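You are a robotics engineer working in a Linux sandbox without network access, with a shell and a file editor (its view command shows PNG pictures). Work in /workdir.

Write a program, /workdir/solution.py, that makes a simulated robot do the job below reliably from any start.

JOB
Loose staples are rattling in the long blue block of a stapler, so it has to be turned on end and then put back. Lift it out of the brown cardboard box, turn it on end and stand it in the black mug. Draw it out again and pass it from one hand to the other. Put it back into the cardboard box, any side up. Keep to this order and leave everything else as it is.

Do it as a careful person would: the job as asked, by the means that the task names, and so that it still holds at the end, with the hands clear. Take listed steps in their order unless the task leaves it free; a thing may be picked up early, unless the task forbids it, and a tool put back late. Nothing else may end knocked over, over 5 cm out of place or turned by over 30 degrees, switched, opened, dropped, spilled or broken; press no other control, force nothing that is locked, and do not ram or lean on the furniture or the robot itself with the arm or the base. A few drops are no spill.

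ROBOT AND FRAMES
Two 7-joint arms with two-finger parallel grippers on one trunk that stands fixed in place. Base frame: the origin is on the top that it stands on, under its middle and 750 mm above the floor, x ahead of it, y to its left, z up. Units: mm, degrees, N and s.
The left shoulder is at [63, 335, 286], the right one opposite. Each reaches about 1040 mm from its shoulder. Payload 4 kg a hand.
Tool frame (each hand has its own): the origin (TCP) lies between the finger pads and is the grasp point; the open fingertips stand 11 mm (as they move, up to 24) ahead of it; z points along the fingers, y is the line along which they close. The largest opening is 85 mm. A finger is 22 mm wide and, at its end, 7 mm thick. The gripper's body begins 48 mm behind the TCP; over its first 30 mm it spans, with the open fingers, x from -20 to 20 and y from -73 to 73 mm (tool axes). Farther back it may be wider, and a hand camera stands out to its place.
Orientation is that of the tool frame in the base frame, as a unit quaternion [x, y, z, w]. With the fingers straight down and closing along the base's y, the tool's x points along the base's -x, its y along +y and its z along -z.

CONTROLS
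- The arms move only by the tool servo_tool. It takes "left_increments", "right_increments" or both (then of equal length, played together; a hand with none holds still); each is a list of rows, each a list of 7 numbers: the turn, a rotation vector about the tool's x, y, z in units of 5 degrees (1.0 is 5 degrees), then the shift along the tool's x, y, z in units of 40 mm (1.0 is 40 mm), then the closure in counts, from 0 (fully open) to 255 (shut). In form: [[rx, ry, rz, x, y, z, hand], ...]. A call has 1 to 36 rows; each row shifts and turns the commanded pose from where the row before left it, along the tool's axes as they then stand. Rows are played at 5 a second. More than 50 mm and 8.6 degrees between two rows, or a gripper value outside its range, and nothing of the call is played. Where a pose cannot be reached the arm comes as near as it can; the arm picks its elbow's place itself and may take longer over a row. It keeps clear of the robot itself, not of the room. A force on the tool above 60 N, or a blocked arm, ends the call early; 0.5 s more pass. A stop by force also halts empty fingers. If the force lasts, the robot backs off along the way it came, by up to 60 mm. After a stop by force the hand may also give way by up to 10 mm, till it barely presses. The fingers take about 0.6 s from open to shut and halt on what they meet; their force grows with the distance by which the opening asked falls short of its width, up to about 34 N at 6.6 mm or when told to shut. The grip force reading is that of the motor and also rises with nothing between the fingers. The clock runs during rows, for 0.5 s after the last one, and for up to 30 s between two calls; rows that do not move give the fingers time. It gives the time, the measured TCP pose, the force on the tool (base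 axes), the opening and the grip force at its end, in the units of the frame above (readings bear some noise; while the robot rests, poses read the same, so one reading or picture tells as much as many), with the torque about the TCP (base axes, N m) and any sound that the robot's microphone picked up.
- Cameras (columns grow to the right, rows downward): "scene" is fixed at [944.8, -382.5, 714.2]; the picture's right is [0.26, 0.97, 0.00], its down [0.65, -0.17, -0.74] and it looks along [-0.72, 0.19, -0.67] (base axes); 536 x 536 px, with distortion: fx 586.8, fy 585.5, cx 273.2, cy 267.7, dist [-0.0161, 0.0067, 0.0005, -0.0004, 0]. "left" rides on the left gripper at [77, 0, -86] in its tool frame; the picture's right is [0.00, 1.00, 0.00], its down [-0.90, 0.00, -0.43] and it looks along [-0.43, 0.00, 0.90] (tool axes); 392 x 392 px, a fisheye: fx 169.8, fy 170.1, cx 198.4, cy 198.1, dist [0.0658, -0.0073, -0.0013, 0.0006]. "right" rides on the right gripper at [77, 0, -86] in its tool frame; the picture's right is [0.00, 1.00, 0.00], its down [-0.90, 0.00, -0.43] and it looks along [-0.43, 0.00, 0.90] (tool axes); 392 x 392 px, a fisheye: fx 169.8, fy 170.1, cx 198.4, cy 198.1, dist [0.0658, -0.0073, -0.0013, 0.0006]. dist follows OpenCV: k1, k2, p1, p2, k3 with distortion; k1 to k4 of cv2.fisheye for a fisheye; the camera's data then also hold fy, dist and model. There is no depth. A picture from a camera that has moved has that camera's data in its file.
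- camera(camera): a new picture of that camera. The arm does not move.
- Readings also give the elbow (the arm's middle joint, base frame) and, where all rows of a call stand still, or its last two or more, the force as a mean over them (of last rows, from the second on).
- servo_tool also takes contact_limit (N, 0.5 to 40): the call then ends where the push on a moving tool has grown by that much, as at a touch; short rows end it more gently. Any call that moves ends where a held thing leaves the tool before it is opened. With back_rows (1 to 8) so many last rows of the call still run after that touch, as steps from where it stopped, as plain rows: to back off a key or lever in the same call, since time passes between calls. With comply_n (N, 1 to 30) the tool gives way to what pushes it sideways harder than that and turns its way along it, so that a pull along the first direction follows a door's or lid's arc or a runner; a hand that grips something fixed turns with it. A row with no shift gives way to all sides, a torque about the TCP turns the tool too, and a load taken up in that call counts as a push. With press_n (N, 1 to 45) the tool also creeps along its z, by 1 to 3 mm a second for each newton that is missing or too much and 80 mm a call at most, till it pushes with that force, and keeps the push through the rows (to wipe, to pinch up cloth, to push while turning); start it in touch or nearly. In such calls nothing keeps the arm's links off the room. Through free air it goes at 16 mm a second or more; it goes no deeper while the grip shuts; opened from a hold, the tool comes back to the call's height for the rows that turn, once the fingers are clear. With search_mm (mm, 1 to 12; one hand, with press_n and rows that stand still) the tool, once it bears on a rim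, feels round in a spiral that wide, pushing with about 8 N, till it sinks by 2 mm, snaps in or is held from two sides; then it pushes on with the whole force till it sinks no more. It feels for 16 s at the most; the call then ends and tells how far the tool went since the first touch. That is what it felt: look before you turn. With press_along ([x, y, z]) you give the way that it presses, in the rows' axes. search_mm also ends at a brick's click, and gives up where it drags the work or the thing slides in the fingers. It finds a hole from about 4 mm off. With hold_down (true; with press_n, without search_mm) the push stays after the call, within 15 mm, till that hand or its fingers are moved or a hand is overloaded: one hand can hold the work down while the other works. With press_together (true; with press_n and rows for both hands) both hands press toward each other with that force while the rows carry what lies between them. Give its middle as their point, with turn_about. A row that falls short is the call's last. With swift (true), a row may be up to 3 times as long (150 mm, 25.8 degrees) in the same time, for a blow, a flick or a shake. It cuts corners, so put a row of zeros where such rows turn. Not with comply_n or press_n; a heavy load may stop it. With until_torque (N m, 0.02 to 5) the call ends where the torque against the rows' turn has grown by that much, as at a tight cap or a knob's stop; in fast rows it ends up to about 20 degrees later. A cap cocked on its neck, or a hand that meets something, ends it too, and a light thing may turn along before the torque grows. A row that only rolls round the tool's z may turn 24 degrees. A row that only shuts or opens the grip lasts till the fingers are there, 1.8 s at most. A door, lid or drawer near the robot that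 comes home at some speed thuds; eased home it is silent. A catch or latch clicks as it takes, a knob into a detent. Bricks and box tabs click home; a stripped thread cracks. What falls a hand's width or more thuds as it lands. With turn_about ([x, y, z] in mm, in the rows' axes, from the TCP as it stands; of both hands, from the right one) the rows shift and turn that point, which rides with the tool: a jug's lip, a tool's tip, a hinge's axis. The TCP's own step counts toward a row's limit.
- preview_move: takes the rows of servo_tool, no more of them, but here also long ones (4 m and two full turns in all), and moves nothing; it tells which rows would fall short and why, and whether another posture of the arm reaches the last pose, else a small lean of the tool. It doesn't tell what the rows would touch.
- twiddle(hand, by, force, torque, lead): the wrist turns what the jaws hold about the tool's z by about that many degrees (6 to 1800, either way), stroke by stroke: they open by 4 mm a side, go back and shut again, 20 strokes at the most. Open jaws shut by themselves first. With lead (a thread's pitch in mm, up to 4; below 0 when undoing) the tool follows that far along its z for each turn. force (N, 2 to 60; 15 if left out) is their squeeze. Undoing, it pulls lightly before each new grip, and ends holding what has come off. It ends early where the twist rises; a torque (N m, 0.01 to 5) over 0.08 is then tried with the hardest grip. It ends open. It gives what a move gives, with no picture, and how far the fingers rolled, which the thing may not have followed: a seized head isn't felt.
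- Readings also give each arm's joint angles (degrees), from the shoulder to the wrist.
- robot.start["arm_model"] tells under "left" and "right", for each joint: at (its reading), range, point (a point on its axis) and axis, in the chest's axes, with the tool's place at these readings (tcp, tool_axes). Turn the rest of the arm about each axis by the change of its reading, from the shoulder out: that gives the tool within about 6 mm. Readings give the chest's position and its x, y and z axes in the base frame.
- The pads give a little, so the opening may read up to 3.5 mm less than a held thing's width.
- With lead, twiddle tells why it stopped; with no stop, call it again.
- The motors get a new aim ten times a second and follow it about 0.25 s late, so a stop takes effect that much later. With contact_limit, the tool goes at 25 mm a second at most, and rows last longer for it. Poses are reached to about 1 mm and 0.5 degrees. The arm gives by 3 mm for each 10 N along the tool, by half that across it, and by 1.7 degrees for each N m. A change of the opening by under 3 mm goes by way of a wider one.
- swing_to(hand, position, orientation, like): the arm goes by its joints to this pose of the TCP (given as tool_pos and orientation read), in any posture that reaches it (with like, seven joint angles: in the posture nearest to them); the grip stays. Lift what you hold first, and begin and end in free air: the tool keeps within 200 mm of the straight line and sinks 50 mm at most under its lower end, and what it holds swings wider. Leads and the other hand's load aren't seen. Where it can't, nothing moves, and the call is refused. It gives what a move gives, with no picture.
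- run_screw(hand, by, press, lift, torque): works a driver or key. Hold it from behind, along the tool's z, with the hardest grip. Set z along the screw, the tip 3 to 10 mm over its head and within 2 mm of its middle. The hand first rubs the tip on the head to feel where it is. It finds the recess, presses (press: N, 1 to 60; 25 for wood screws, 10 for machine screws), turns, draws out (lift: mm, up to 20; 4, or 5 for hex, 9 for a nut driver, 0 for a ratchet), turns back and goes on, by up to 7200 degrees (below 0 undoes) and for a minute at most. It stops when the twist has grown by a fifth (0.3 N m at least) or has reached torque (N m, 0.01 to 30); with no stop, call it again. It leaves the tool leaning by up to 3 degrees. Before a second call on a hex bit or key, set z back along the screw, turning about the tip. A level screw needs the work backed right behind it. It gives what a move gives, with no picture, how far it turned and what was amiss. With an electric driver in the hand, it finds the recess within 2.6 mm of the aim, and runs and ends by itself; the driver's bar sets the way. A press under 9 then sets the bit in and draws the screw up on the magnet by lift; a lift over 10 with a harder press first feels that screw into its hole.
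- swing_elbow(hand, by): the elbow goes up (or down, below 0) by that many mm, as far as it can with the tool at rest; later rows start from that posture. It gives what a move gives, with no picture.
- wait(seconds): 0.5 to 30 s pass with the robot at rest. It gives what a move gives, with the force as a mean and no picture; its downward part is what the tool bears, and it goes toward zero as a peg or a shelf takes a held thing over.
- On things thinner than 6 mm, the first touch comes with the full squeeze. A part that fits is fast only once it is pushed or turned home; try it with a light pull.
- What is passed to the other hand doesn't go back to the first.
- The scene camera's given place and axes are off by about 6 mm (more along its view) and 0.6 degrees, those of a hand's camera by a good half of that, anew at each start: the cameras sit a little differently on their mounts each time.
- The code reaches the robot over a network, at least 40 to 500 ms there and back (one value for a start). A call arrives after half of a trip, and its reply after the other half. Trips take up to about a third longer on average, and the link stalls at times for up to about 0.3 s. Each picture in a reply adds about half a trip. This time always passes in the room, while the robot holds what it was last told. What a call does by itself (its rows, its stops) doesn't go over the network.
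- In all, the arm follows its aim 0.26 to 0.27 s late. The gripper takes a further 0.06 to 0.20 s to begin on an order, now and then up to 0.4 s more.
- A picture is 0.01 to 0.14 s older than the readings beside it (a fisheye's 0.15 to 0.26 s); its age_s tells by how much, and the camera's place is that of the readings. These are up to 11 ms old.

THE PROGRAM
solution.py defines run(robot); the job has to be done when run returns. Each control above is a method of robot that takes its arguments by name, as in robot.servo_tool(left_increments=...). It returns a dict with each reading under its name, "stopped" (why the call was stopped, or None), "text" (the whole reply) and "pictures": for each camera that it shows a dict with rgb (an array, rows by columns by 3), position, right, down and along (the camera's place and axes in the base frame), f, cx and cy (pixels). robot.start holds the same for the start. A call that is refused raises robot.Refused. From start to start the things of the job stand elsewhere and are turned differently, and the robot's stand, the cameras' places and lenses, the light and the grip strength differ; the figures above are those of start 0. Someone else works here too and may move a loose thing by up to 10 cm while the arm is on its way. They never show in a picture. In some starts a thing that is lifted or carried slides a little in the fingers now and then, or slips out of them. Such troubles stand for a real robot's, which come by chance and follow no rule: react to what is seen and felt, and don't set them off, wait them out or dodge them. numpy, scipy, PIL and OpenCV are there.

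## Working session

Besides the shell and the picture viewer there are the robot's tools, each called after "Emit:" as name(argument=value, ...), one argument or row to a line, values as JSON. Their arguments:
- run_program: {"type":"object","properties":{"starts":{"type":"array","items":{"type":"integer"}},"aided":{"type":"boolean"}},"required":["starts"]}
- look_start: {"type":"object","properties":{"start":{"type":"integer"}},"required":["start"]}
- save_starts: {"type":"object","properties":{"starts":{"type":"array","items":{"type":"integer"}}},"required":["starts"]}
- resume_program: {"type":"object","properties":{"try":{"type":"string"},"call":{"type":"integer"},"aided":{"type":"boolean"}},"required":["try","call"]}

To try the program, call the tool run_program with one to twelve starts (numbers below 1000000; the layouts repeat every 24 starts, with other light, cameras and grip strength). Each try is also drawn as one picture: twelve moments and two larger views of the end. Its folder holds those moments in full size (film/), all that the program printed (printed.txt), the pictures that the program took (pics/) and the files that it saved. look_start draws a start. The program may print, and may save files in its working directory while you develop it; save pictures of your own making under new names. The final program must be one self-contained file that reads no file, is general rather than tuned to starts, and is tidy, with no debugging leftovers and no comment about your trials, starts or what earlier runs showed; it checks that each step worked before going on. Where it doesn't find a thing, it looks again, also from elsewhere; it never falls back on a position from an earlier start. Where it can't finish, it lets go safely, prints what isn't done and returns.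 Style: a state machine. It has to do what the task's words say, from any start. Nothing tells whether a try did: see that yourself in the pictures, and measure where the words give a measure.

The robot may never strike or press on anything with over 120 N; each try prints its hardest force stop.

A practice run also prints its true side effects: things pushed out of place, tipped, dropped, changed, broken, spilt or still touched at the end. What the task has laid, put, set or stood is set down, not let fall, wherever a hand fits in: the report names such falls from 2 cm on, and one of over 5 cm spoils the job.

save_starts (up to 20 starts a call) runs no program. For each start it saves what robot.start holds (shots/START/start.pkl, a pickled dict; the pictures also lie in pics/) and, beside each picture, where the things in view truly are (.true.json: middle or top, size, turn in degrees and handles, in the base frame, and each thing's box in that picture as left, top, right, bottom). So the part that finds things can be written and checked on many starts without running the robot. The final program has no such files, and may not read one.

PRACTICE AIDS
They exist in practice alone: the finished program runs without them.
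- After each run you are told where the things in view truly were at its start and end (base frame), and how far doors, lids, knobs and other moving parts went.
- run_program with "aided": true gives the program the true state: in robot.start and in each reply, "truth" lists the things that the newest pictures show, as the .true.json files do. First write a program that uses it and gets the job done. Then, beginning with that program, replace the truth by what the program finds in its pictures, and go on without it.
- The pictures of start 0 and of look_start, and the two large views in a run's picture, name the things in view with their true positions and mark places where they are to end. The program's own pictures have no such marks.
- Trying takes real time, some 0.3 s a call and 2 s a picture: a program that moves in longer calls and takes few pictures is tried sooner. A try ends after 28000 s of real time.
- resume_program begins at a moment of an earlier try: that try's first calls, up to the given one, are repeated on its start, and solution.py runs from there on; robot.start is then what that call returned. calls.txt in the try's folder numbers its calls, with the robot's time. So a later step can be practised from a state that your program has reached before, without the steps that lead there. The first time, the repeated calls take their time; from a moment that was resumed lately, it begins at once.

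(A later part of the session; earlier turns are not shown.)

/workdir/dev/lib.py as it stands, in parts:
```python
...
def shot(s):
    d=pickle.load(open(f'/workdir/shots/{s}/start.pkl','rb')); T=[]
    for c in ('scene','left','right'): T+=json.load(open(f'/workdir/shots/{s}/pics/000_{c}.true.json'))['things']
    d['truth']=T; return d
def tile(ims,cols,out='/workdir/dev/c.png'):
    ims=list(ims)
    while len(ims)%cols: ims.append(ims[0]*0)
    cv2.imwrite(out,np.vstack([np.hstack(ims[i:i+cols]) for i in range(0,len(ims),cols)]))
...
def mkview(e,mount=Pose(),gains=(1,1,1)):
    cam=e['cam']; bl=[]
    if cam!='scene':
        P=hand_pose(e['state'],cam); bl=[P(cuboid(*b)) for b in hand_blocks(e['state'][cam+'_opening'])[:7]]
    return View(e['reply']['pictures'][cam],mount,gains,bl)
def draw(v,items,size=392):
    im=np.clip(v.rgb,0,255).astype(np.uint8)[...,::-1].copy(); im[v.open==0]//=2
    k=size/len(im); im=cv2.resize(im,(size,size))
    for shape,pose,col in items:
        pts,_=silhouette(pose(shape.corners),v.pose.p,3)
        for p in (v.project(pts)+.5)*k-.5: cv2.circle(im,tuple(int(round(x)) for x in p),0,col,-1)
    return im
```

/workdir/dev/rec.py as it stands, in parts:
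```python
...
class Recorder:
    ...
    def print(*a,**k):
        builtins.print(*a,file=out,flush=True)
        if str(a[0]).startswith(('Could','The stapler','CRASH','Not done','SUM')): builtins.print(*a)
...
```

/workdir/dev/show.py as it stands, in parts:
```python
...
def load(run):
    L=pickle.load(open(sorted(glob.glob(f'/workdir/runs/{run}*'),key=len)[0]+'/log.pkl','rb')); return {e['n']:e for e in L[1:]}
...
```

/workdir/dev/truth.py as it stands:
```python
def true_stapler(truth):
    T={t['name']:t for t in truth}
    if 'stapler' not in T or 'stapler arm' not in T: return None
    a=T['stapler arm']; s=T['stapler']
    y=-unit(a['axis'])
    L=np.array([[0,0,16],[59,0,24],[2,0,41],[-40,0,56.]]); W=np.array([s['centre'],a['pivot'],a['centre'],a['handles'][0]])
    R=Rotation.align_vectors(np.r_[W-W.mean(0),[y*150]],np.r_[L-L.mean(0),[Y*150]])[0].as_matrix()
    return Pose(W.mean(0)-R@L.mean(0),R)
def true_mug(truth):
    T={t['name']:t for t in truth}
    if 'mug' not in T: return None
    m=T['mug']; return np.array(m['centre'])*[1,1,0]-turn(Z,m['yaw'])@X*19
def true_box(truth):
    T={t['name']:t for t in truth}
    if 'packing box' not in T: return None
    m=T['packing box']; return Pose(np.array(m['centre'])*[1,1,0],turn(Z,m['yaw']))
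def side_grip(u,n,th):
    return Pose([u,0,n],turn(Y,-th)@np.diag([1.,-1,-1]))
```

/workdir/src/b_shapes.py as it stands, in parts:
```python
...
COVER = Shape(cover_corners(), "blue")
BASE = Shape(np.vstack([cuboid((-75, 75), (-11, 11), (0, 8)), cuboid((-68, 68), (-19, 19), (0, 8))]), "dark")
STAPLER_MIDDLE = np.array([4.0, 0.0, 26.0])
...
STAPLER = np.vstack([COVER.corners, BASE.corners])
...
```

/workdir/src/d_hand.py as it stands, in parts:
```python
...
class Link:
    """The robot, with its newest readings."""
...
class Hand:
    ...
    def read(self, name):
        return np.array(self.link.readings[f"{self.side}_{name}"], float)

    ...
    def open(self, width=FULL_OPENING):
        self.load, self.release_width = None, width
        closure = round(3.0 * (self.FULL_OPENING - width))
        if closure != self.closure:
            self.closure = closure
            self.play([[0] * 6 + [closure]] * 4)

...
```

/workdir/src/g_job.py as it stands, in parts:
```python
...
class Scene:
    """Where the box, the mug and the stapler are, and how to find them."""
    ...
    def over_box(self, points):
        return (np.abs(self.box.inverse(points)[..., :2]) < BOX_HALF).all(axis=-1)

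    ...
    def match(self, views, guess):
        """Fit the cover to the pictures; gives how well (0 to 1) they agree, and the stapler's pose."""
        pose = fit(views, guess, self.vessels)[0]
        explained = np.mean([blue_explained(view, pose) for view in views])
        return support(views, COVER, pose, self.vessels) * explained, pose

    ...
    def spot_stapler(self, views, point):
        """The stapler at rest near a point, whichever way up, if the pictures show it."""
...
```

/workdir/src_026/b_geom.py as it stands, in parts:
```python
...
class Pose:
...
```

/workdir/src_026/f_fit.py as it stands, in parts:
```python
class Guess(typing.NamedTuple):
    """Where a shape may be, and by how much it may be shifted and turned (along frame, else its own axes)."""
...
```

Emit:
run_program(
  starts=[0,3,5,8],
  aided=true,
)

```text
start 0: the program ran to its end; ended at 439 s after 192 calls; force stops 0; side effects: packing box was pushed out of place; stapler was dropped, not set down; stapler was let fall 7 cm into its place; picture: runs/028_start0/film.png
truly, at the start (base frame, mm): stapler middle [460.0, -80.0, 20.0], turned 90.0 degrees; mug middle [455.0, -413.0, 48.0], turned -146.0 degrees; packing box middle [460.0, -80.0, 25.0], turned 90.0 degrees; stapler arm middle [460.0, -78.0, 45.0], turned to -0.0 degrees (shut 0.0, open 9.0); wooden stick middle [388.0, 171.0, 70.0], turned 158.0 degrees; fruit bread pack middle [369.0, 177.0, 30.0], turned -135.0 degrees; rubber stamp middle [270.0, 20.0, 39.0], turned 100.0 degrees; cracker pack middle [522.0, 245.0, 27.0], turned 165.0 degrees; wafer pack middle [448.0, 230.0, 20.0], turned 155.0 degrees; ink pad middle [250.0, -90.0, 8.0], turned 90.0 degrees; wooden bowl middle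 [440.0, 248.0, 31.0], turned 90.0 degrees; index card middle [310.0, -230.0, 1.0], turned 178.0 degrees; plain sheet middle [537.0, 317.0, 58.0]
truly, at the end (base frame, mm): stapler middle [452.0, -131.0, 20.0], turned 88.0 degrees; mug middle [455.0, -413.0, 48.0], turned -146.0 degrees; packing box middle [452.0, -133.0, 25.0], turned 88.0 degrees; plain sheet middle [537.0, 317.0, 58.0]; drink sachet middle [459.0, 336.0, 48.0], turned 89.0 degrees; drink sachet middle [461.0, 336.0, 31.0], turned 92.0 degrees; drink sachet middle [462.0, 338.0, 23.0], turned 89.0 degrees; drink sachet middle [463.0, 336.0, 14.0], turned 86.0 degrees; cracker pack middle [522.0, 245.0, 27.0], turned 165.0 degrees; cake pack middle [361.0, 297.0, 31.0], turned 150.0 degrees; wooden bowl middle [440.0, 248.0, 31.0], turned 90.0 degrees; wafer pack middle [448.0, 230.0, 20.0], turned 155.0 degrees; wooden stick middle [388.0, 171.0, 70.0], turned 158.0 degrees; stapler arm middle [452.0, -129.0, 45.0], turned to -0.0 degrees (shut 0.0, open 9.0); pressed-flat bag blank middle [454.0, 559.0, 16.0]; fruit bread pack middle [369.0, 177.0, 30.0], turned -135.0 degrees
truly, parts that move: stapler arm turns from 0 (shut) to 9 (open) degrees: -0 at the start, -0 to 1 on the way, -0 at the end
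SUM STAN at [ 3  0 32] up [-0. -0.  1.] cover-36/22 5.1
Could not take up the stapler: the stapler slipped out of the right hand.
SUM STAN at [-14   1  32] up [ 0. -0.  1.] cover-36/22 6.2
Could not take up the stapler: the stapler slipped out of the right hand.
SUM STAN at [-19   2  54] up [-0.36  0.01  0.93] cover-36/22 6.1
Could not take up the stapler: the stapler slipped out of the right hand.
SUM STAN at [-39  -6  58] up [-0.5  -0.24  0.83] cover-36/22 5.8
Could not take up the stapler: the stapler slipped out of the right hand.
SUM STAN at [-48   2 111] up [ 0.59  0.   -0.81] cover+48/90 4.7
Could not take up the stapler: the stapler is not where it was.
SUM STAN at [-54   4  63] up [-0.53  0.08  0.84] cover-36/22 5.5
SUM PASS at [-268  -29   78] up [-1.   -0.01  0.02] cover-42/55 3.5
SUM 192 calls 439 s {'ez': 510, 'S': 100.8} (18, 'survey/find_mug')

start 3: the program ran to its end; ended at 363 s after 167 calls; force stops 0; side effects: packing box was pushed out of place; stapler was dropped, not set down; stapler was let fall 12 cm into its place; picture: runs/028_start3/film.png
truly, at the start (base frame, mm): stapler middle [510.0, -30.0, 20.0], turned 90.0 degrees; mug middle [553.0, -291.0, 48.0], turned -22.0 degrees; packing box middle [510.0, -30.0, 25.0], turned 90.0 degrees; wooden stick middle [438.0, 221.0, 70.0], turned 158.0 degrees; stapler arm middle [510.0, -28.0, 45.0], turned to -0.0 degrees (shut 0.0, open 9.0); fruit bread pack middle [419.0, 227.0, 30.0], turned -135.0 degrees; rubber stamp middle [320.0, 70.0, 39.0], turned 100.0 degrees; index card middle [360.0, -180.0, 1.0], turned 178.0 degrees; wafer pack middle [498.0, 280.0, 20.0], turned 155.0 degrees; wooden bowl middle [490.0, 298.0, 31.0], turned 90.0 degrees;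 ink pad middle [300.0, -40.0, 8.0], turned 90.0 degrees; cracker pack middle [572.0, 295.0, 27.0], turned 165.0 degrees; cake pack middle [411.0, 347.0, 31.0], turned 150.0 degrees; plain sheet middle [587.0, 367.0, 58.0]; drink sachet middle [509.0, 386.0, 48.0], turned 89.0 degrees; drink sachet middle [511.0, 386.0, 31.0], turned 92.0 degrees
truly, at the end (base frame, mm): stapler middle [509.0, -81.0, 20.0], turned 90.0 degrees; mug middle [553.0, -291.0, 48.0], turned -22.0 degrees; packing box middle [510.0, -83.0, 25.0], turned 90.0 degrees; drink sachet middle [509.0, 386.0, 48.0], turned 89.0 degrees; plain sheet middle [587.0, 367.0, 58.0]; drink sachet middle [511.0, 386.0, 31.0], turned 92.0 degrees; wooden stick middle [438.0, 221.0, 70.0], turned 158.0 degrees; drink sachet middle [512.0, 388.0, 23.0], turned 89.0 degrees; cake pack middle [411.0, 347.0, 31.0], turned 150.0 degrees; drink sachet middle [513.0, 386.0, 14.0], turned 86.0 degrees; wooden bowl middle [490.0, 298.0, 31.0], turned 90.0 degrees; cracker pack middle [572.0, 295.0, 27.0], turned 165.0 degrees; wafer pack middle [498.0, 280.0, 20.0], turned 155.0 degrees; fruit bread pack middle [419.0, 227.0, 30.0], turned -135.0 degrees; tub lid middle [270.0, 418.0, 74.0], turned 83.0 degrees; ice cream tub middle [270.0, 418.0, 38.0], turned 83.0 degrees
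truly, parts that move: stapler arm turns from 0 (shut) to 9 (open) degrees: -0 at the start, -0 to 0.4 on the way, -0 at the end
SUM STAN at [ 4  0 29] up [0. 0. 1.] cover-36/22 6.7
Could not take up the stapler: the stapler slipped out of the right hand.
SUM STAN at [-14  -1  29] up [ 0. -0.  1.] cover-36/22 8.3
Could not take up the stapler: the stapler slipped out of the right hand.
SUM STAN at [-16  -1  49] up [-0.33 -0.02  0.94] cover-36/22 8.3
Could not take up the stapler: the stapler slipped out of the right hand.
SUM STAN at [-36  -1  53] up [-0.4  -0.05  0.91] cover-36/22 7.7
Could not take up the stapler: servo_tool was refused: row 3 steps farther than a row can; nothing moved.
SUM PASS at [-204  -28   78] up [-1.    0.    0.01] cover-42/55 3.5
SUM 166 calls 363 s {'ez': 506, 'S': 5.5} (24, 'survey/find_mug')

start 5: the program ran to its end; ended at 190 s after 84 calls; force stops 0; side effects: none; picture: runs/028_start5/film.png
truly, at the start (base frame, mm): stapler middle [460.0, -30.0, 20.0], turned 90.0 degrees; mug middle [599.0, -239.0, 48.0], turned -180.0 degrees; packing box middle [460.0, -30.0, 25.0], turned 90.0 degrees; wooden stick middle [388.0, 221.0, 70.0], turned 158.0 degrees; index card middle [310.0, -180.0, 1.0], turned 178.0 degrees; stapler arm middle [460.0, -28.0, 45.0], turned to -0.0 degrees (shut 0.0, open 9.0); rubber stamp middle [270.0, 70.0, 39.0], turned 100.0 degrees; fruit bread pack middle [369.0, 227.0, 30.0], turned -135.0 degrees; ink pad middle [250.0, -40.0, 8.0], turned 90.0 degrees; wafer pack middle [448.0, 280.0, 20.0], turned 155.0 degrees; wooden bowl middle [440.0, 298.0, 31.0], turned 90.0 degrees
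truly, at the end (base frame, mm): stapler middle [460.0, -36.0, 20.0], turned 90.0 degrees; mug middle [599.0, -239.0, 48.0], turned -180.0 degrees; packing box middle [460.0, -30.0, 25.0], turned 90.0 degrees; plain sheet middle [537.0, 367.0, 58.0]; drink sachet middle [459.0, 386.0, 48.0], turned 89.0 degrees; drink sachet middle [461.0, 386.0, 31.0], turned 92.0 degrees; drink sachet middle [462.0, 388.0, 23.0], turned 89.0 degrees; cracker pack middle [522.0, 295.0, 27.0], turned 165.0 degrees; wooden stick middle [388.0, 221.0, 70.0], turned 158.0 degrees; drink sachet middle [463.0, 386.0, 14.0], turned 86.0 degrees; wooden bowl middle [440.0, 298.0, 31.0], turned 90.0 degrees; wafer pack middle [448.0, 280.0, 20.0], turned 155.0 degrees; cake pack middle [361.0, 347.0, 31.0], turned 150.0 degrees; fruit bread pack middle [369.0, 227.0, 30.0], turned -135.0 degrees; tub lid middle [220.0, 418.0, 74.0], turned 83.0 degrees; pressed-flat bag blank middle [426.0, 608.0, 15.0]
truly, parts that move: stapler arm turns from 0 (shut) to 9 (open) degrees: -0 at the start, -0 to 0.1 on the way, -0 at the end
SUM STAN at [ 4  0 30] up [0. 0. 1.] cover-36/22 7.7
Could not take up the stapler: servo_tool was refused: row 6 steps farther than a row can; nothing moved.
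SUM PASS at [-208 -159   78] up [-1.   -0.01  0.01] cover-42/55 3.2
SUM 83 calls 190 s {'ez': 506, 'S': 4.4} (24, 'survey/find_box')

start 8: the program ran to its end; ended at 326 s after 157 calls; force stops 0; side effects: stapler was dropped, not set down; stapler was let fall 6 cm into its place; picture: runs/028_start8/film.png
truly, at the start (base frame, mm): stapler middle [460.0, -30.0, 20.0], turned 90.0 degrees; mug middle [473.0, -204.0, 48.0], turned 100.0 degrees; packing box middle [460.0, -30.0, 25.0], turned 90.0 degrees; wooden stick middle [388.0, 221.0, 70.0], turned 158.0 degrees; stapler arm middle [460.0, -28.0, 45.0], turned to -0.0 degrees (shut 0.0, open 9.0); rubber stamp middle [270.0, 70.0, 39.0], turned 100.0 degrees; fruit bread pack middle [369.0, 227.0, 30.0], turned -135.0 degrees; ink pad middle [250.0, -40.0, 8.0], turned 90.0 degrees; index card middle [310.0, -180.0, 1.0], turned 178.0 degrees; wafer pack middle [448.0, 280.0, 20.0], turned 155.0 degrees; wooden bowl middle [440.0, 298.0, 31.0], turned 90.0 degrees; cake pack middle [361.0, 347.0, 31.0], turned 150.0 degrees; cracker pack middle [522.0, 295.0, 27.0], turned 165.0 degrees; drink sachet middle [459.0, 386.0, 48.0], turned 89.0 degrees; plain sheet middle [537.0, 367.0, 58.0]; drink sachet middle [461.0, 386.0, 31.0], turned 92.0 degrees
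truly, at the end (base frame, mm): stapler middle [459.0, -47.0, 20.0], turned 90.0 degrees; mug middle [473.0, -207.0, 48.0], turned 101.0 degrees; packing box middle [459.0, -46.0, 25.0], turned 90.0 degrees; plain sheet middle [537.0, 367.0, 58.0]; drink sachet middle [459.0, 386.0, 48.0], turned 89.0 degrees; drink sachet middle [461.0, 386.0, 31.0], turned 92.0 degrees; cracker pack middle [522.0, 295.0, 27.0], turned 165.0 degrees; drink sachet middle [462.0, 388.0, 23.0], turned 89.0 degrees; wooden stick middle [388.0, 221.0, 70.0], turned 158.0 degrees; drink sachet middle [463.0, 386.0, 14.0], turned 86.0 degrees; wooden bowl middle [440.0, 298.0, 31.0], turned 90.0 degrees; wafer pack middle [448.0, 280.0, 20.0], turned 155.0 degrees; cake pack middle [361.0, 347.0, 31.0], turned 150.0 degrees; fruit bread pack middle [369.0, 227.0, 30.0], turned -135.0 degrees; tub lid middle [220.0, 418.0, 74.0], turned 83.0 degrees; pressed-flat bag blank middle [426.0, 608.0, 15.0]
truly, parts that move: stapler arm turns from 0 (shut) to 9 (open) degrees: -0 at the start, -0 to 0.1 on the way, -0 at the end
SUM STAN at [ 4  0 30] up [0. 0. 1.] cover-36/22 5.1
Could not take up the stapler: the stapler slipped out of the right hand.
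SUM STAN at [-13  -1  31] up [-0.  0.  1.] cover-36/22 7.1
Could not take up the stapler: the stapler slipped out of the right hand.
SUM STAN at [-10  -1  31] up [-0.  0.  1.] cover-36/22 6.9
Could not take up the stapler: the stapler slipped out of the right hand.
SUM STAN at [-21   1  53] up [-0.34 -0.01  0.94] cover-36/22 7.2
Could not take up the stapler: servo_tool was refused: row 6 steps farther than a row can; nothing moved.
SUM PASS at [-179  -18   78] up [-1.   -0.01  0.02] cover-42/55 4.3
SUM 156 calls 326 s {'ez': 534, 'S': 4.8} (20, 'recover/find_mug')
```

```bash
cd /workdir && grep -n -E 'S\*|SUM|Could|see' runs/028_start0/log.txt | cut -c1-140 | awk '/SUM STAN at \[-48/{f=NR} {a[NR]=$0} END{for(i=f-7;i<=f+4;i++)print a[i]}'
cat > dev/spot.py <<'E'
exec(open('/workdir/dev/lib.py').read())
def groups(run):
    """triples of box views taken in recovery/check, with the true poses"""
    L=[e for e in pickle.load(open(run+'/log.pkl','rb'))[1:] if e['cam']!='scene']; out=[]; i=0
    while i+2<len(L):
        g=L[i:i+3]
        if all(e['note']==g[0]['note'] and e['cam']==g[0]['cam'] for e in g) and g[0]['note'].startswith('recover') and g[0]['note'].endswith(('find_box','find_stapler')):
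            T=sum((e['reply']['truth'] for e in g[::-1]),[]); S,B=true_stapler(T),true_box(T)
            M=true_mug(T+sum((e['reply']['truth'] for e in L[:i]),[]))
            if S is not None and B is not None and g[0]['state'][g[0]['cam']+'_opening']>80: out.append((g,S,B,M))
            i+=3
        else: i+=1
    return out
class R_: Refused=KeyError
def scene_for(B,M):
    r=R_(); r.start=shot(0); sc=Scene(Link(r)); sc.box=B; sc.mug=Pose(M); return sc
def views_of(g): return [mkview(e,Pose(e['calib'][0],e['calib'][1]),e['calib'][2]) for e in g]
if __name__=='__main__':
    ims=[]; n=0; errs=[]
    for run in sorted(sum((glob.glob('/workdir/runs/'+a) for a in sys.argv[1:]),[])):
        for g,S,B,M in groups(run):
            sc=scene_for(B,M); V=views_of(g); pt=B.p if g[0]['note'].endswith('find_box') else S.p
            if pt is B.p and not sc.over_box(S(STAPLER_MIDDLE)): continue
            F=sc.spot_stapler(V,pt); n+=1
            e=(np.linalg.norm(F(STAPLER)-S(STAPLER),axis=1).max() if F else 999); errs.append(e)
            if e>9:
                print(run[-14:],g[0]['n'],'true up',S.R[2],'found',F and F.R[2],round(e),'share true',round(sc.match(V,Guess(COVER,S,(3,3,3,2,2,2)))[0],2),flush=True)
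                ims+=[draw(v,[(COVER,S,(0,255,0)),(BASE,S,(0,255,0))]+([(COVER,F,(0,0,255)),(BASE,F,(0,0,255))] if F else []),784)[100:500,190:590] for v in V]
    print(n,np.sort(errs).round(0))
    if ims: tile(ims[:12],3,'/tmp/a.png')
E
OMP_NUM_THREADS=1 python3 dev/spot.py '028*' '027*'
```

```text
170:  #119 see right recover/find_mug
171:      S* [ 447. -202.   38.] [ 0.02  0.89 -0.46] [0.02 0.46 0.89] arm [-0.0] dM [-2.   0.4] dB [ 3.3 11.1]
173:  #121 see right recover/find_box
174:      S* [ 447. -202.   38.] [ 0.02  0.89 -0.46] [0.02 0.46 0.89] arm [-0.0] dM [-2.   0.4] dB [ 3.3 11.1]
176:  #123 see right recover/find_box
177:      S* [ 447. -202.   38.] [ 0.02  0.89 -0.46] [0.02 0.46 0.89] arm [-0.0] dM [-2.   0.4] dB [ 3.3 11.1]
179:  #125 see right recover/find_box
180:SUM STAN at [-48   2 111] up [ 0.59  0.   -0.81] cover+48/90 4.7
181:      S* [ 447. -202.   38.] [ 0.02  0.89 -0.46] [0.02 0.46 0.89] arm [-0.0] dM [-2.   0.4] dB [-1.4  1.1]
184:  #128 see right pick_up/track_stapler
185:Could not take up the stapler: the stapler is not where it was.
186:      S* [ 447. -202.   38.] [ 0.02  0.89 -0.46] [0.02 0.46 0.89] arm [-0.0] dS [  -5.4    1.6  100.6   -1.  -171.6    0.2] dM [-2.   0.
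uns/028_start0 95 true up [-0.39  0.    0.92] found [-0.55  0.15  0.82] 21 share true 0.96
uns/028_start0 121 true up [-0.46  0.01  0.89] found [ 0.71 -0.52  0.47] 182 share true 0.95
uns/028_start0 138 true up [-0.46  0.01  0.89] found [-0.53  0.05  0.85] 12 share true 0.96
uns/028_start3 97 true up [-0.38  0.    0.93] found None 999 share true 0.98
18 [  1.   1.   1.   2.   2.   3.   4.   4.   5.   5.   5.   6.   6.   9.  12.  21. 182. 999.]
```

View /tmp/a.png

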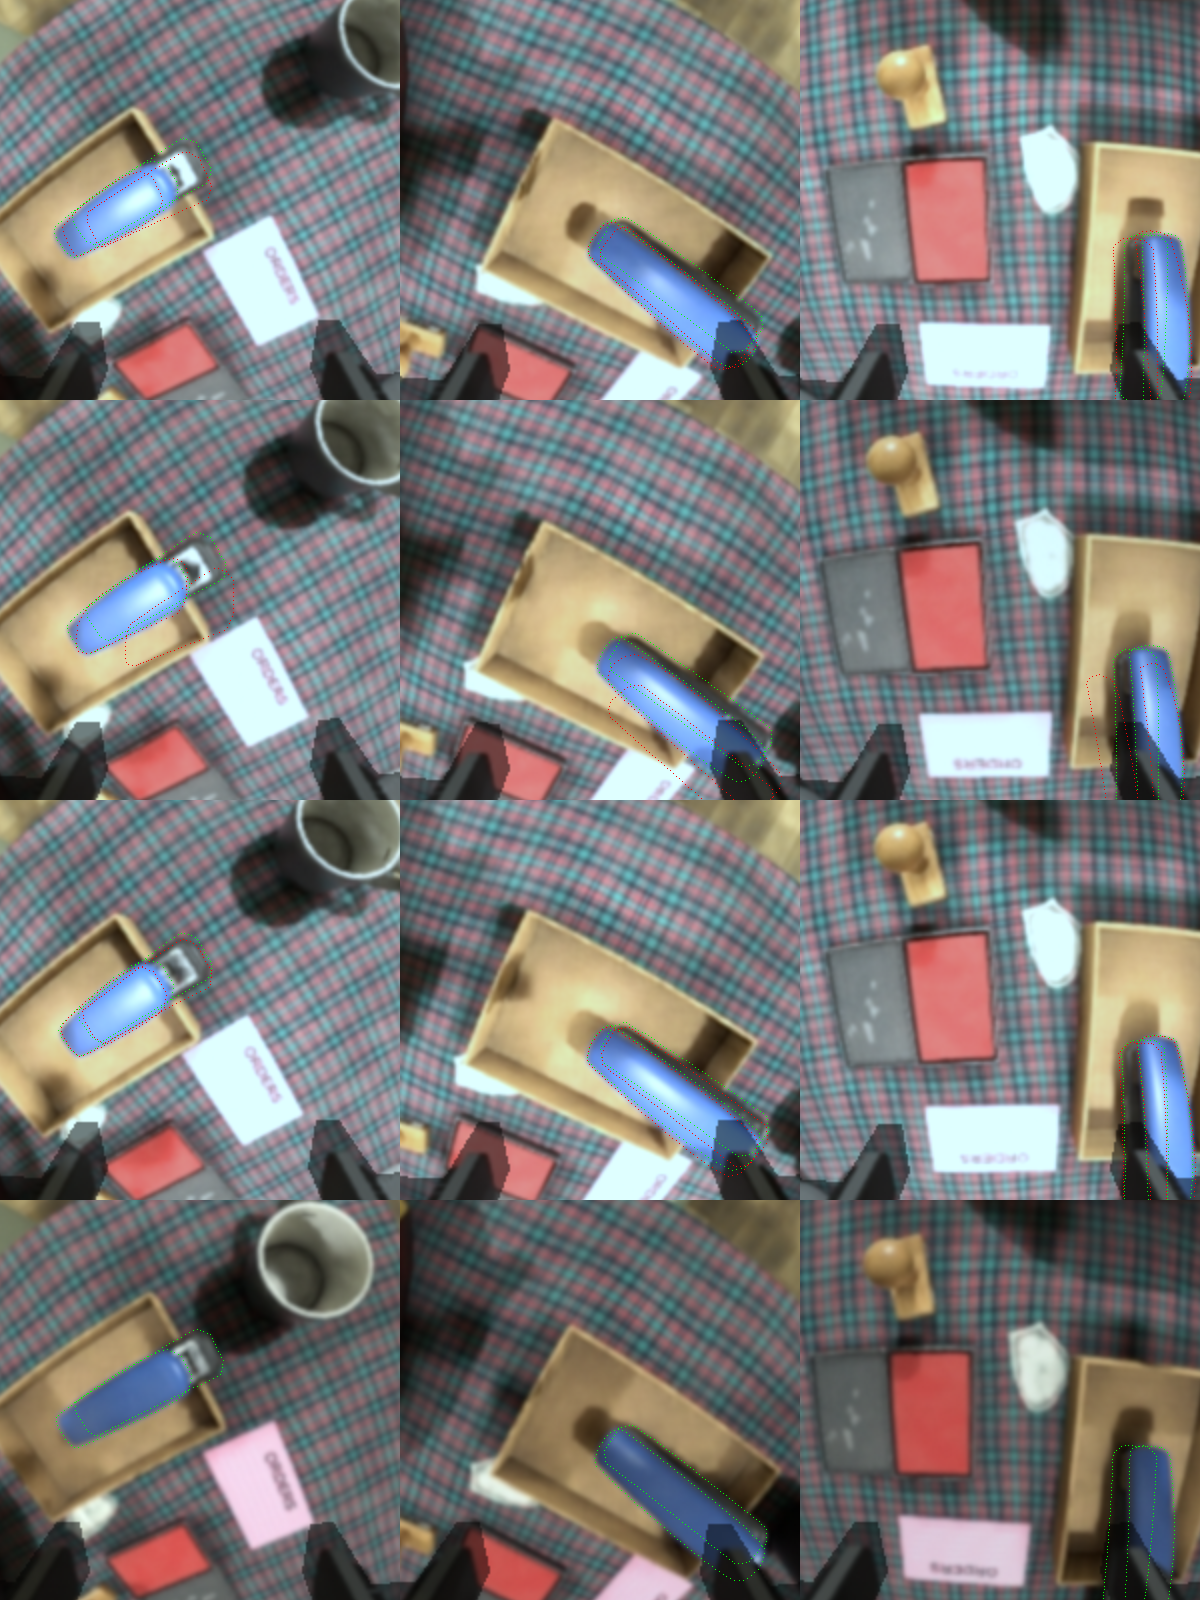

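```bash
cd /workdir && wc -l src/*.py && cat src/a_head.py src/b_geom.py src/b_shapes.py src/e_view.py
```

```text
   19 src/a_head.py
   74 src/b_geom.py
  127 src/b_shapes.py
   58 src/c_arm.py
  179 src/d_hand.py
  123 src/e_view.py
  161 src/f_fit.py
  570 src/g_job.py
 1311 total
"""Stand the stapler on end in the mug, pass it to the other hand, put it back in its box.

Units are mm, degrees and N; places are in the base frame unless a name says otherwise.
The stapler's own frame has its origin under the middle of its base, x toward the hinge
and z toward the blue cover.
"""
import collections
import contextlib
import enum
import itertools
import math
import typing

import cv2
import numpy as np
from scipy.spatial.transform import Rotation

X, Y, Z = np.eye(3)


# ------------------------------------------------------------------ geometry

def unit(v):
    v = np.asarray(v, float)
    return v / np.maximum(np.linalg.norm(v, axis=-1, keepdims=True), 1e-9)


def turn(axis, degrees):
    return Rotation.from_rotvec(np.radians(degrees) * np.asarray(axis, float)).as_matrix()


def turn_vector(matrix):
    return np.degrees(Rotation.from_matrix(matrix).as_rotvec())


def angle_between(a, b):
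    return math.degrees(math.acos(np.clip(unit(a) @ unit(b), -1, 1)))


def turn_onto(a, b):
    """The least turn that takes direction a to direction b."""
    return turn(unit(np.cross(a, b)), angle_between(a, b))


def wrap(degrees):
    return (degrees + 180) % 360 - 180


class Pose:
    def __init__(self, p=(0, 0, 0), R=np.eye(3)):
        self.p, self.R = np.array(p, float), np.array(R, float)

    def __matmul__(self, other):
        return Pose(self(other.p), self.R @ other.R)

    def __call__(self, points):
        return np.asarray(points, float) @ self.R.T + self.p

    @property
    def inverse(self):
        return Pose(-self.R.T @ self.p, self.R.T)

    def shifted(self, by):
        return Pose(self.p + by, self.R)

    def nudged(self, step):
        """Shifted by step[:3] and turned by step[3:], both along its own axes."""
        return self @ Pose(step[:3], turn(step[3:], 1))

    def offset_to(self, other):
        """The step for nudged() that leads to the other pose."""
        between = self.inverse @ other
        return np.r_[between.p, turn_vector(between.R)]

    def gap(self, other):
        step = self.offset_to(other)
        return np.linalg.norm(step[:3]), np.linalg.norm(step[3:])


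DOWN = np.diag([-1.0, 1.0, -1.0])


def glide(start, goal, winding=0):
    """Poses along a straight line; the tool's lean and its heading change evenly."""
    leans = [turn_vector(turn_onto(-Z, pose.R[:, 2])) for pose in (start, goal)]
    level = [turn(lean, -1) @ pose.R @ DOWN for lean, pose in zip(leans, (start, goal))]
    heading = [math.degrees(math.atan2(m[1, 0], m[0, 0])) for m in level]
    swing = wrap(heading[1] - heading[0]) + 360 * winding
    angle = abs(swing) + np.linalg.norm(leans[1] - leans[0])
    count = max(1, math.ceil(max(np.linalg.norm(goal.p - start.p) / 35, angle / 7.5)))
    t = np.arange(1, count + 1)[:, None] / count
    axes = turn(leans[0] + t * (leans[1] - leans[0]), 1) @ turn(Z * (heading[0] + t * swing), 1) @ DOWN
    return [Pose(p, R) for p, R in zip(start.p + t * (goal.p - start.p), axes)]


# ------------------------------------------------------------------ the things and their shapes

def cuboid(xs, ys, zs):
    return np.array([(x, y, z) for x in xs for y in ys for z in zs], float)


def circle(radius, height, count=36):
    return turn(Z * np.linspace(0, 360, count, endpoint=False)[:, None], 1) @ X * radius + Z * height


COVER_STATIONS = np.array([  # along the stapler, half width, lower edge, crown
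    (-67.5, 7.4, 43.8, 56.7), (-65.8, 11.0, 46.1, 57.4), (-62.6, 14.8, 47.3, 57.9),
    (-54.9, 16.4, 47.6, 58.5), (-39.5, 17.4, 46.8, 59.4), (-18.5, 17.7, 45.2, 58.9),
    (2.5, 17.4, 43.7, 56.9), (23.5, 17.4, 41.5, 52.8), (44.5, 17.2, 37.9, 47.4),
    (59.9, 16.7, 34.8, 43.7), (67.6, 16.2, 33.0, 41.8), (70.8, 12.9, 31.7, 40.6),
    (72.5, 7.8, 30.4, 39.0)])


def cover_corners():
    section = [(1, 0), (1, 0.51), (0.9, 0.81), (0.54, 0.97)]
    return np.array([(x, side * half * across, low + (crown - low) * up)
                     for x, half, low, crown in COVER_STATIONS for across, up in section for side in (1, -1)])


class Shape(typing.NamedTuple):
    corners: np.ndarray
    colour: str


BOX_HALF, BOX_HEIGHT, BOX_FLOOR, BOX_WALL = np.array([95.0, 62.5]), 50.0, 4.0, 3.0
MUG_RADIUS, MUG_HEIGHT, MUG_FLOOR = 39.0, 95.0, 7.0
STAPLER_HALF_LENGTH, STAPLER_HALF_WIDTH = 75.0, 19.0
CLUTTER_HEIGHT = 80.0
CRUISE_LOADED, CRUISE_EMPTY = 120.0, 175.0

BOX = Shape(cuboid((-BOX_HALF[0], BOX_HALF[0]), (-BOX_HALF[1], BOX_HALF[1]), (0, BOX_HEIGHT)), "brown")
RIM = Shape(circle(38.5, MUG_HEIGHT), "light")
COVER = Shape(cover_corners(), "blue")
BASE = Shape(np.vstack([cuboid((-75, 75), (-11, 11), (0, 8)), cuboid((-68, 68), (-19, 19), (0, 8))]), "dark")
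STAPLER_MIDDLE = np.array([4.0, 0.0, 26.0])
COVER_AXIS = Pose([2.5, 0, 48], turn(Y, 7))
STAPLER = np.vstack([COVER.corners, BASE.corners])


def hand_blocks(opening):
    """The hand as blocks (ranges along the tool's x, y, z): fingers, palm, wrist, then the camera's."""
    inner = opening / 2
    fingers = [(xs, sorted(side * np.array(ys)), zs) for side in (1, -1) for xs, ys, zs in (
        ((-11, 11), (inner, inner + 9), (-18, 24)),
        ((-14, 14), (inner, inner + 26), (-45, -15)),
        ((-20, 20), (inner, min(73, inner + 42)), (-95, -42)))]
    return np.array(fingers + [
        ((-25, 25), (-40, 40), (-95, -72)),
        ((-42, 42), (-42, 42), (-330, -95)),
        ((-60, -38), (-22, 22), (-127, -82)),
        ((38, 76), (-45, 45), (-185, -128)),
        ((40, 98), (-14, 14), (-125, -84))], float)


PALM_BLOCK, WRIST_BLOCK = 6, 7


def block_points(blocks, count=2):
    return np.vstack([cuboid(*np.linspace(*block.T, count).T) for block in blocks])


def block_distance(blocks, points):
    beyond = np.maximum(blocks[:, :, 0] - points[:, None], points[:, None] - blocks[:, :, 1])
    return np.linalg.norm(np.maximum(beyond, 0), axis=2).min()


def box_walls():
    (length, width), heights = BOX_HALF - BOX_WALL / 2, np.linspace(0, BOX_HEIGHT, 6)
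    return np.vstack([cuboid(np.linspace(-length, length, 39), (-width, width), heights),
                      cuboid((-length, length), np.linspace(-width, width, 26), heights)])


BOX_WALLS = box_walls()
MUG_WALL = np.vstack([circle(MUG_RADIUS, height) for height in np.linspace(0, MUG_HEIGHT, 8)])


class Grip(typing.NamedTuple):
    """A way to hold the stapler: the tool in its frame, the opening before, the width felt."""
    tool: Pose
    opening: float
    widths: tuple


def grip_axes(lean, facing, roll=0):
    """The camera faces, and the fingers lean to, hinge (facing 1) or nose (-1); roll 0 is from the top."""
    return turn(X, roll) @ turn(Z, 90 - 90 * facing) @ turn(Y, -lean) @ turn(X, 180)


def cover_grip(along, lean, facing, opening=58, over=2):
    """On the two sides of the cover."""
    height = np.interp(along, COVER_STATIONS[:, 0], COVER_STATIONS[:, 2]) + over
    return Grip(Pose([along, 0, height], grip_axes(lean, facing)), opening, (30, 37.2))


def end_grips(stances):
    """On the cover near the nose, then near the hinge; a stance is a lean and a distance from the middle."""
    return [cover_grip(-facing * out, lean, facing, opening)
            for opening in (58, 46) for facing in (1, -1) for lean, out in stances]


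def side_grips(along, height, leans, opening, widths):
    """From either side, closing on a part from above and below, so that the squeeze drives no staple."""
    return [Grip(Pose([along, side * out, height], grip_axes(lean, -np.sign(along), -90 * side)),
                 opening, widths) for out in (12, 17) for lean in leans for side in (1, -1)]


TURNING_GRIPS = end_grips([(22, 36), (22, 41), (12, 36), (12, 41), (40, 45), (0, 36), (55, 45), (22, 48),
                           (0, 48), (-15, 40)])
GIVING_GRIPS = end_grips([(lean, out) for outs in ((36, 39, 42), (47,)) for lean in (55, 40, 25, 10, -10)
                          for out in outs])
MIDDLE_GRIPS = [cover_grip(STAPLER_MIDDLE[0] + facing * out, lean, facing, opening)
                for opening in (58, 46) for out, lean in ((6, 0), (12, -10), (22, -20), (28, -35), (32, -50))
                for facing in (1, -1)]
# For a stapler that has fallen: on its side (by its head, its hinge or its base plate), on end, at a wall.
SIDE_GRIPS = (side_grips(-47, 44.5, (20, 35, 5, 50), 42, (24, 33))
              + side_grips(63, 22, (20, 5, 35, -20), 58, (36, 48))
              + side_grips(-47, 4, (20, 35, 5, 50), 23, (4, 12)))
ENDWISE_GRIPS = end_grips([(70, 48), (90, 48)])
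SHALLOW_GRIPS = [cover_grip(-38, 0, facing, 52, over=25) for facing in (1, -1)]


# ------------------------------------------------------------------ seeing

LIKE = 0.55  # the likeness from which a thing counts as seen

# How far a guess may be off: shifts along, then turns about, three axes.
ON_TABLE, FROM_AFAR = (15, 15, 0, 0, 0, 8), (15, 15, 5, 0, 0, 8)
LYING_FLAT, PROPPED_UP = (10, 10, 1, 1, 1, 6), (6, 6, 1, 4, 4, 8)
ALONG_A_BAR, IN_THE_FINGERS = (12, 8, 8, 20, 8, 8), (8, 1, 8, 1, 12, 1)


class View:
    """One picture with its camera, and the colour maps that tell the things apart."""

    def __init__(self, picture, mount=Pose(), gains=(1, 1, 1), blinds=()):
        u, _, v = np.linalg.svd(np.transpose([picture["right"], picture["down"], picture["along"]]))
        self.pose = Pose(picture["position"], u @ v) @ mount
        self.focal = np.array([picture["f"], picture.get("fy", picture["f"])])
        self.centre = np.array([picture["cx"], picture["cy"]])
        self.lens = np.r_[picture.get("dist", []), np.zeros(5)]
        self.fisheye = picture.get("model") == "fisheye"
        self.rgb = cv2.GaussianBlur(picture["rgb"].astype(np.float32), (0, 0), 0.6) * np.float32(gains)
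        red, green, blue = cv2.split(self.rgb)
        self.maps = {
            "blue": np.clip(np.minimum(blue - green, 0.75 * (blue - red)) / (blue + 12) / 0.25, -0.2, 1),
            "brown": np.clip(np.minimum(red - green, 1.2 * (green - blue)) / (red + 12) / 0.2, -0.2, 1),
            "light": np.log(np.minimum(green, blue) + 12),
            "dark": -np.log(self.rgb.max(axis=2) + 12),
        }
        self.open = np.zeros(red.shape, np.uint8)
        self.open[5:-5, 5:-5] = 1
        if self.fisheye:
            rows, columns = np.indices(red.shape)
            self.open[np.hypot(columns - self.centre[0], rows - self.centre[1]) > 0.51 * len(red)] = 0
        for part in blinds:
            cv2.fillConvexPoly(self.open, cv2.convexHull(np.int32(self.project(part))), 0)

    def project(self, points, camera=None):
        camera = camera or self.pose
        x, y, z = np.moveaxis((np.asarray(points) - camera.p) @ camera.R, -1, 0)
        k = self.lens
        if self.fisheye:
            r = np.hypot(x, y) + 1e-9
            t = np.arctan2(r, z)
            scale = t * (1 + k[0] * t ** 2 + k[1] * t ** 4 + k[2] * t ** 6 + k[3] * t ** 8) / r
            x, y = x * scale, y * scale
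        else:
            depth = np.maximum(z, 0.5 * np.hypot(x, y) + 1e-6)
            x, y = x / depth, y / depth
            r2 = x * x + y * y
            scale = 1 + k[0] * r2 + k[1] * r2 ** 2 + k[4] * r2 ** 3
            x, y = (x * scale + 2 * k[2] * x * y + k[3] * (r2 + 2 * x * x),
                    y * scale + 2 * k[3] * x * y + k[2] * (r2 + 2 * y * y))
        return np.stack([x, y], -1) * self.focal + self.centre

    def shows(self, pixels):
        columns, rows = np.moveaxis(np.clip(pixels, 0, len(self.open) - 1).astype(int), -1, 0)
        return self.open[rows, columns] > 0

    @staticmethod
    def sample(image, pixels):
        return cv2.remap(image, np.float32(pixels), None, cv2.INTER_LINEAR, borderMode=cv2.BORDER_REPLICATE)

    def neutral_gains(self):
        """The gains for red, green and blue that make the table grey."""
        pixels = self.project(cuboid(np.arange(200, 700, 7), np.arange(-400, 400, 7), [0]))
        colours = self.sample(self.rgb, pixels[None])[0][self.shows(pixels)]
        tint = np.median(np.vstack([colours, np.full(3, 100)]), axis=0)
        return np.clip(tint.mean() / tint, 0.8, 1.25)

    def edges(self, colour, pixels, normals, reach):
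        """How far out along each normal the colour ends (pixels), and how plain that edge is."""
        offsets = np.arange(-2 * reach - 6, 2 * reach + 7) / 2
        lines = pixels[:, None] + offsets[:, None] * normals[:, None]
        value, rgb = self.sample(self.maps[colour], lines), self.sample(self.rgb, lines)
        drop = np.maximum(value[:, 1:-11], value[:, 4:-8]) - (value[:, 10:-2] + value[:, 12:]) / 2
        change = np.linalg.norm(rgb[:, 4:-8] - rgb[:, 8:-4], axis=2)
        change /= change.max(axis=1, keepdims=True) + 8
        score = np.clip(drop, 0, 0.8) * (0.3 + change) * (1 - 0.4 * (offsets[6:-6] / reach) ** 2)
        rows, best = np.arange(len(score)), np.clip(score.argmax(1), 1, score.shape[1] - 2)
        before, at, after = (score[rows, best + i] for i in (-1, 0, 1))
        fine = np.clip(0.5 * (after - before) / np.maximum(2 * at - before - after, 1e-6), -1, 1)
        return offsets[6:-6][best] + fine / 2, np.clip(drop[rows, best] / 0.4 - 0.3, 0, 1)


def silhouette(corners, eye, spacing=4.0):
    """Points along the outline of a convex solid as seen from eye, and the outline's direction."""
    rays = unit(corners - eye)
    flat = rays @ turn_onto(Z, rays.mean(0))
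    flat = flat[:, :2] / np.maximum(flat[:, 2:], 0.05)
    loop = corners[cv2.convexHull(np.float32(flat), returnPoints=False)[:, 0]]
    loop = np.vstack([loop, loop[:1]])
    seen = np.r_[0, np.cumsum(np.linalg.norm(np.diff(unit(loop - eye), axis=0), axis=1))]
    stride = spacing / np.linalg.norm(corners.mean(0) - eye)
    at = np.arange(0.5 * stride, seen[-1], stride)
    side = np.searchsorted(seen, at) - 1
    points = np.transpose([np.interp(at, seen, axis) for axis in loop.T])
    return points, unit(loop[side + 1] - loop[side])


class Camera:
    """A camera, with what has been learnt of its seat on the mount and of its colour cast."""

    MOUNT_DOUBT = np.array([3, 3, 5, 0.5, 0.5, 0.5])

    def __init__(self, link, name):
        self.link, self.name, self.mount, self.gains = link, name, None, None

    def view(self, blinds=()):
        picture = self.link.call("camera", camera=self.name)["pictures"][self.name]
        if self.gains is None:
            self.gains = View(picture, blinds=blinds).neutral_gains()
        return View(picture, self.mount or Pose(), self.gains, blinds)

    def calibrate(self, views, guess):
        """Learn the seat from pictures of a known shape; gives their least likeness to it, and its pose."""
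        pose, mount = fit(views, guess, mount_doubt=self.MOUNT_DOUBT)
        for view in views:
            view.pose = view.pose @ mount
        share = min(likeness([view], guess.shape, pose) for view in views)
        if share > LIKE:
            self.mount = mount
        return share, pose
```

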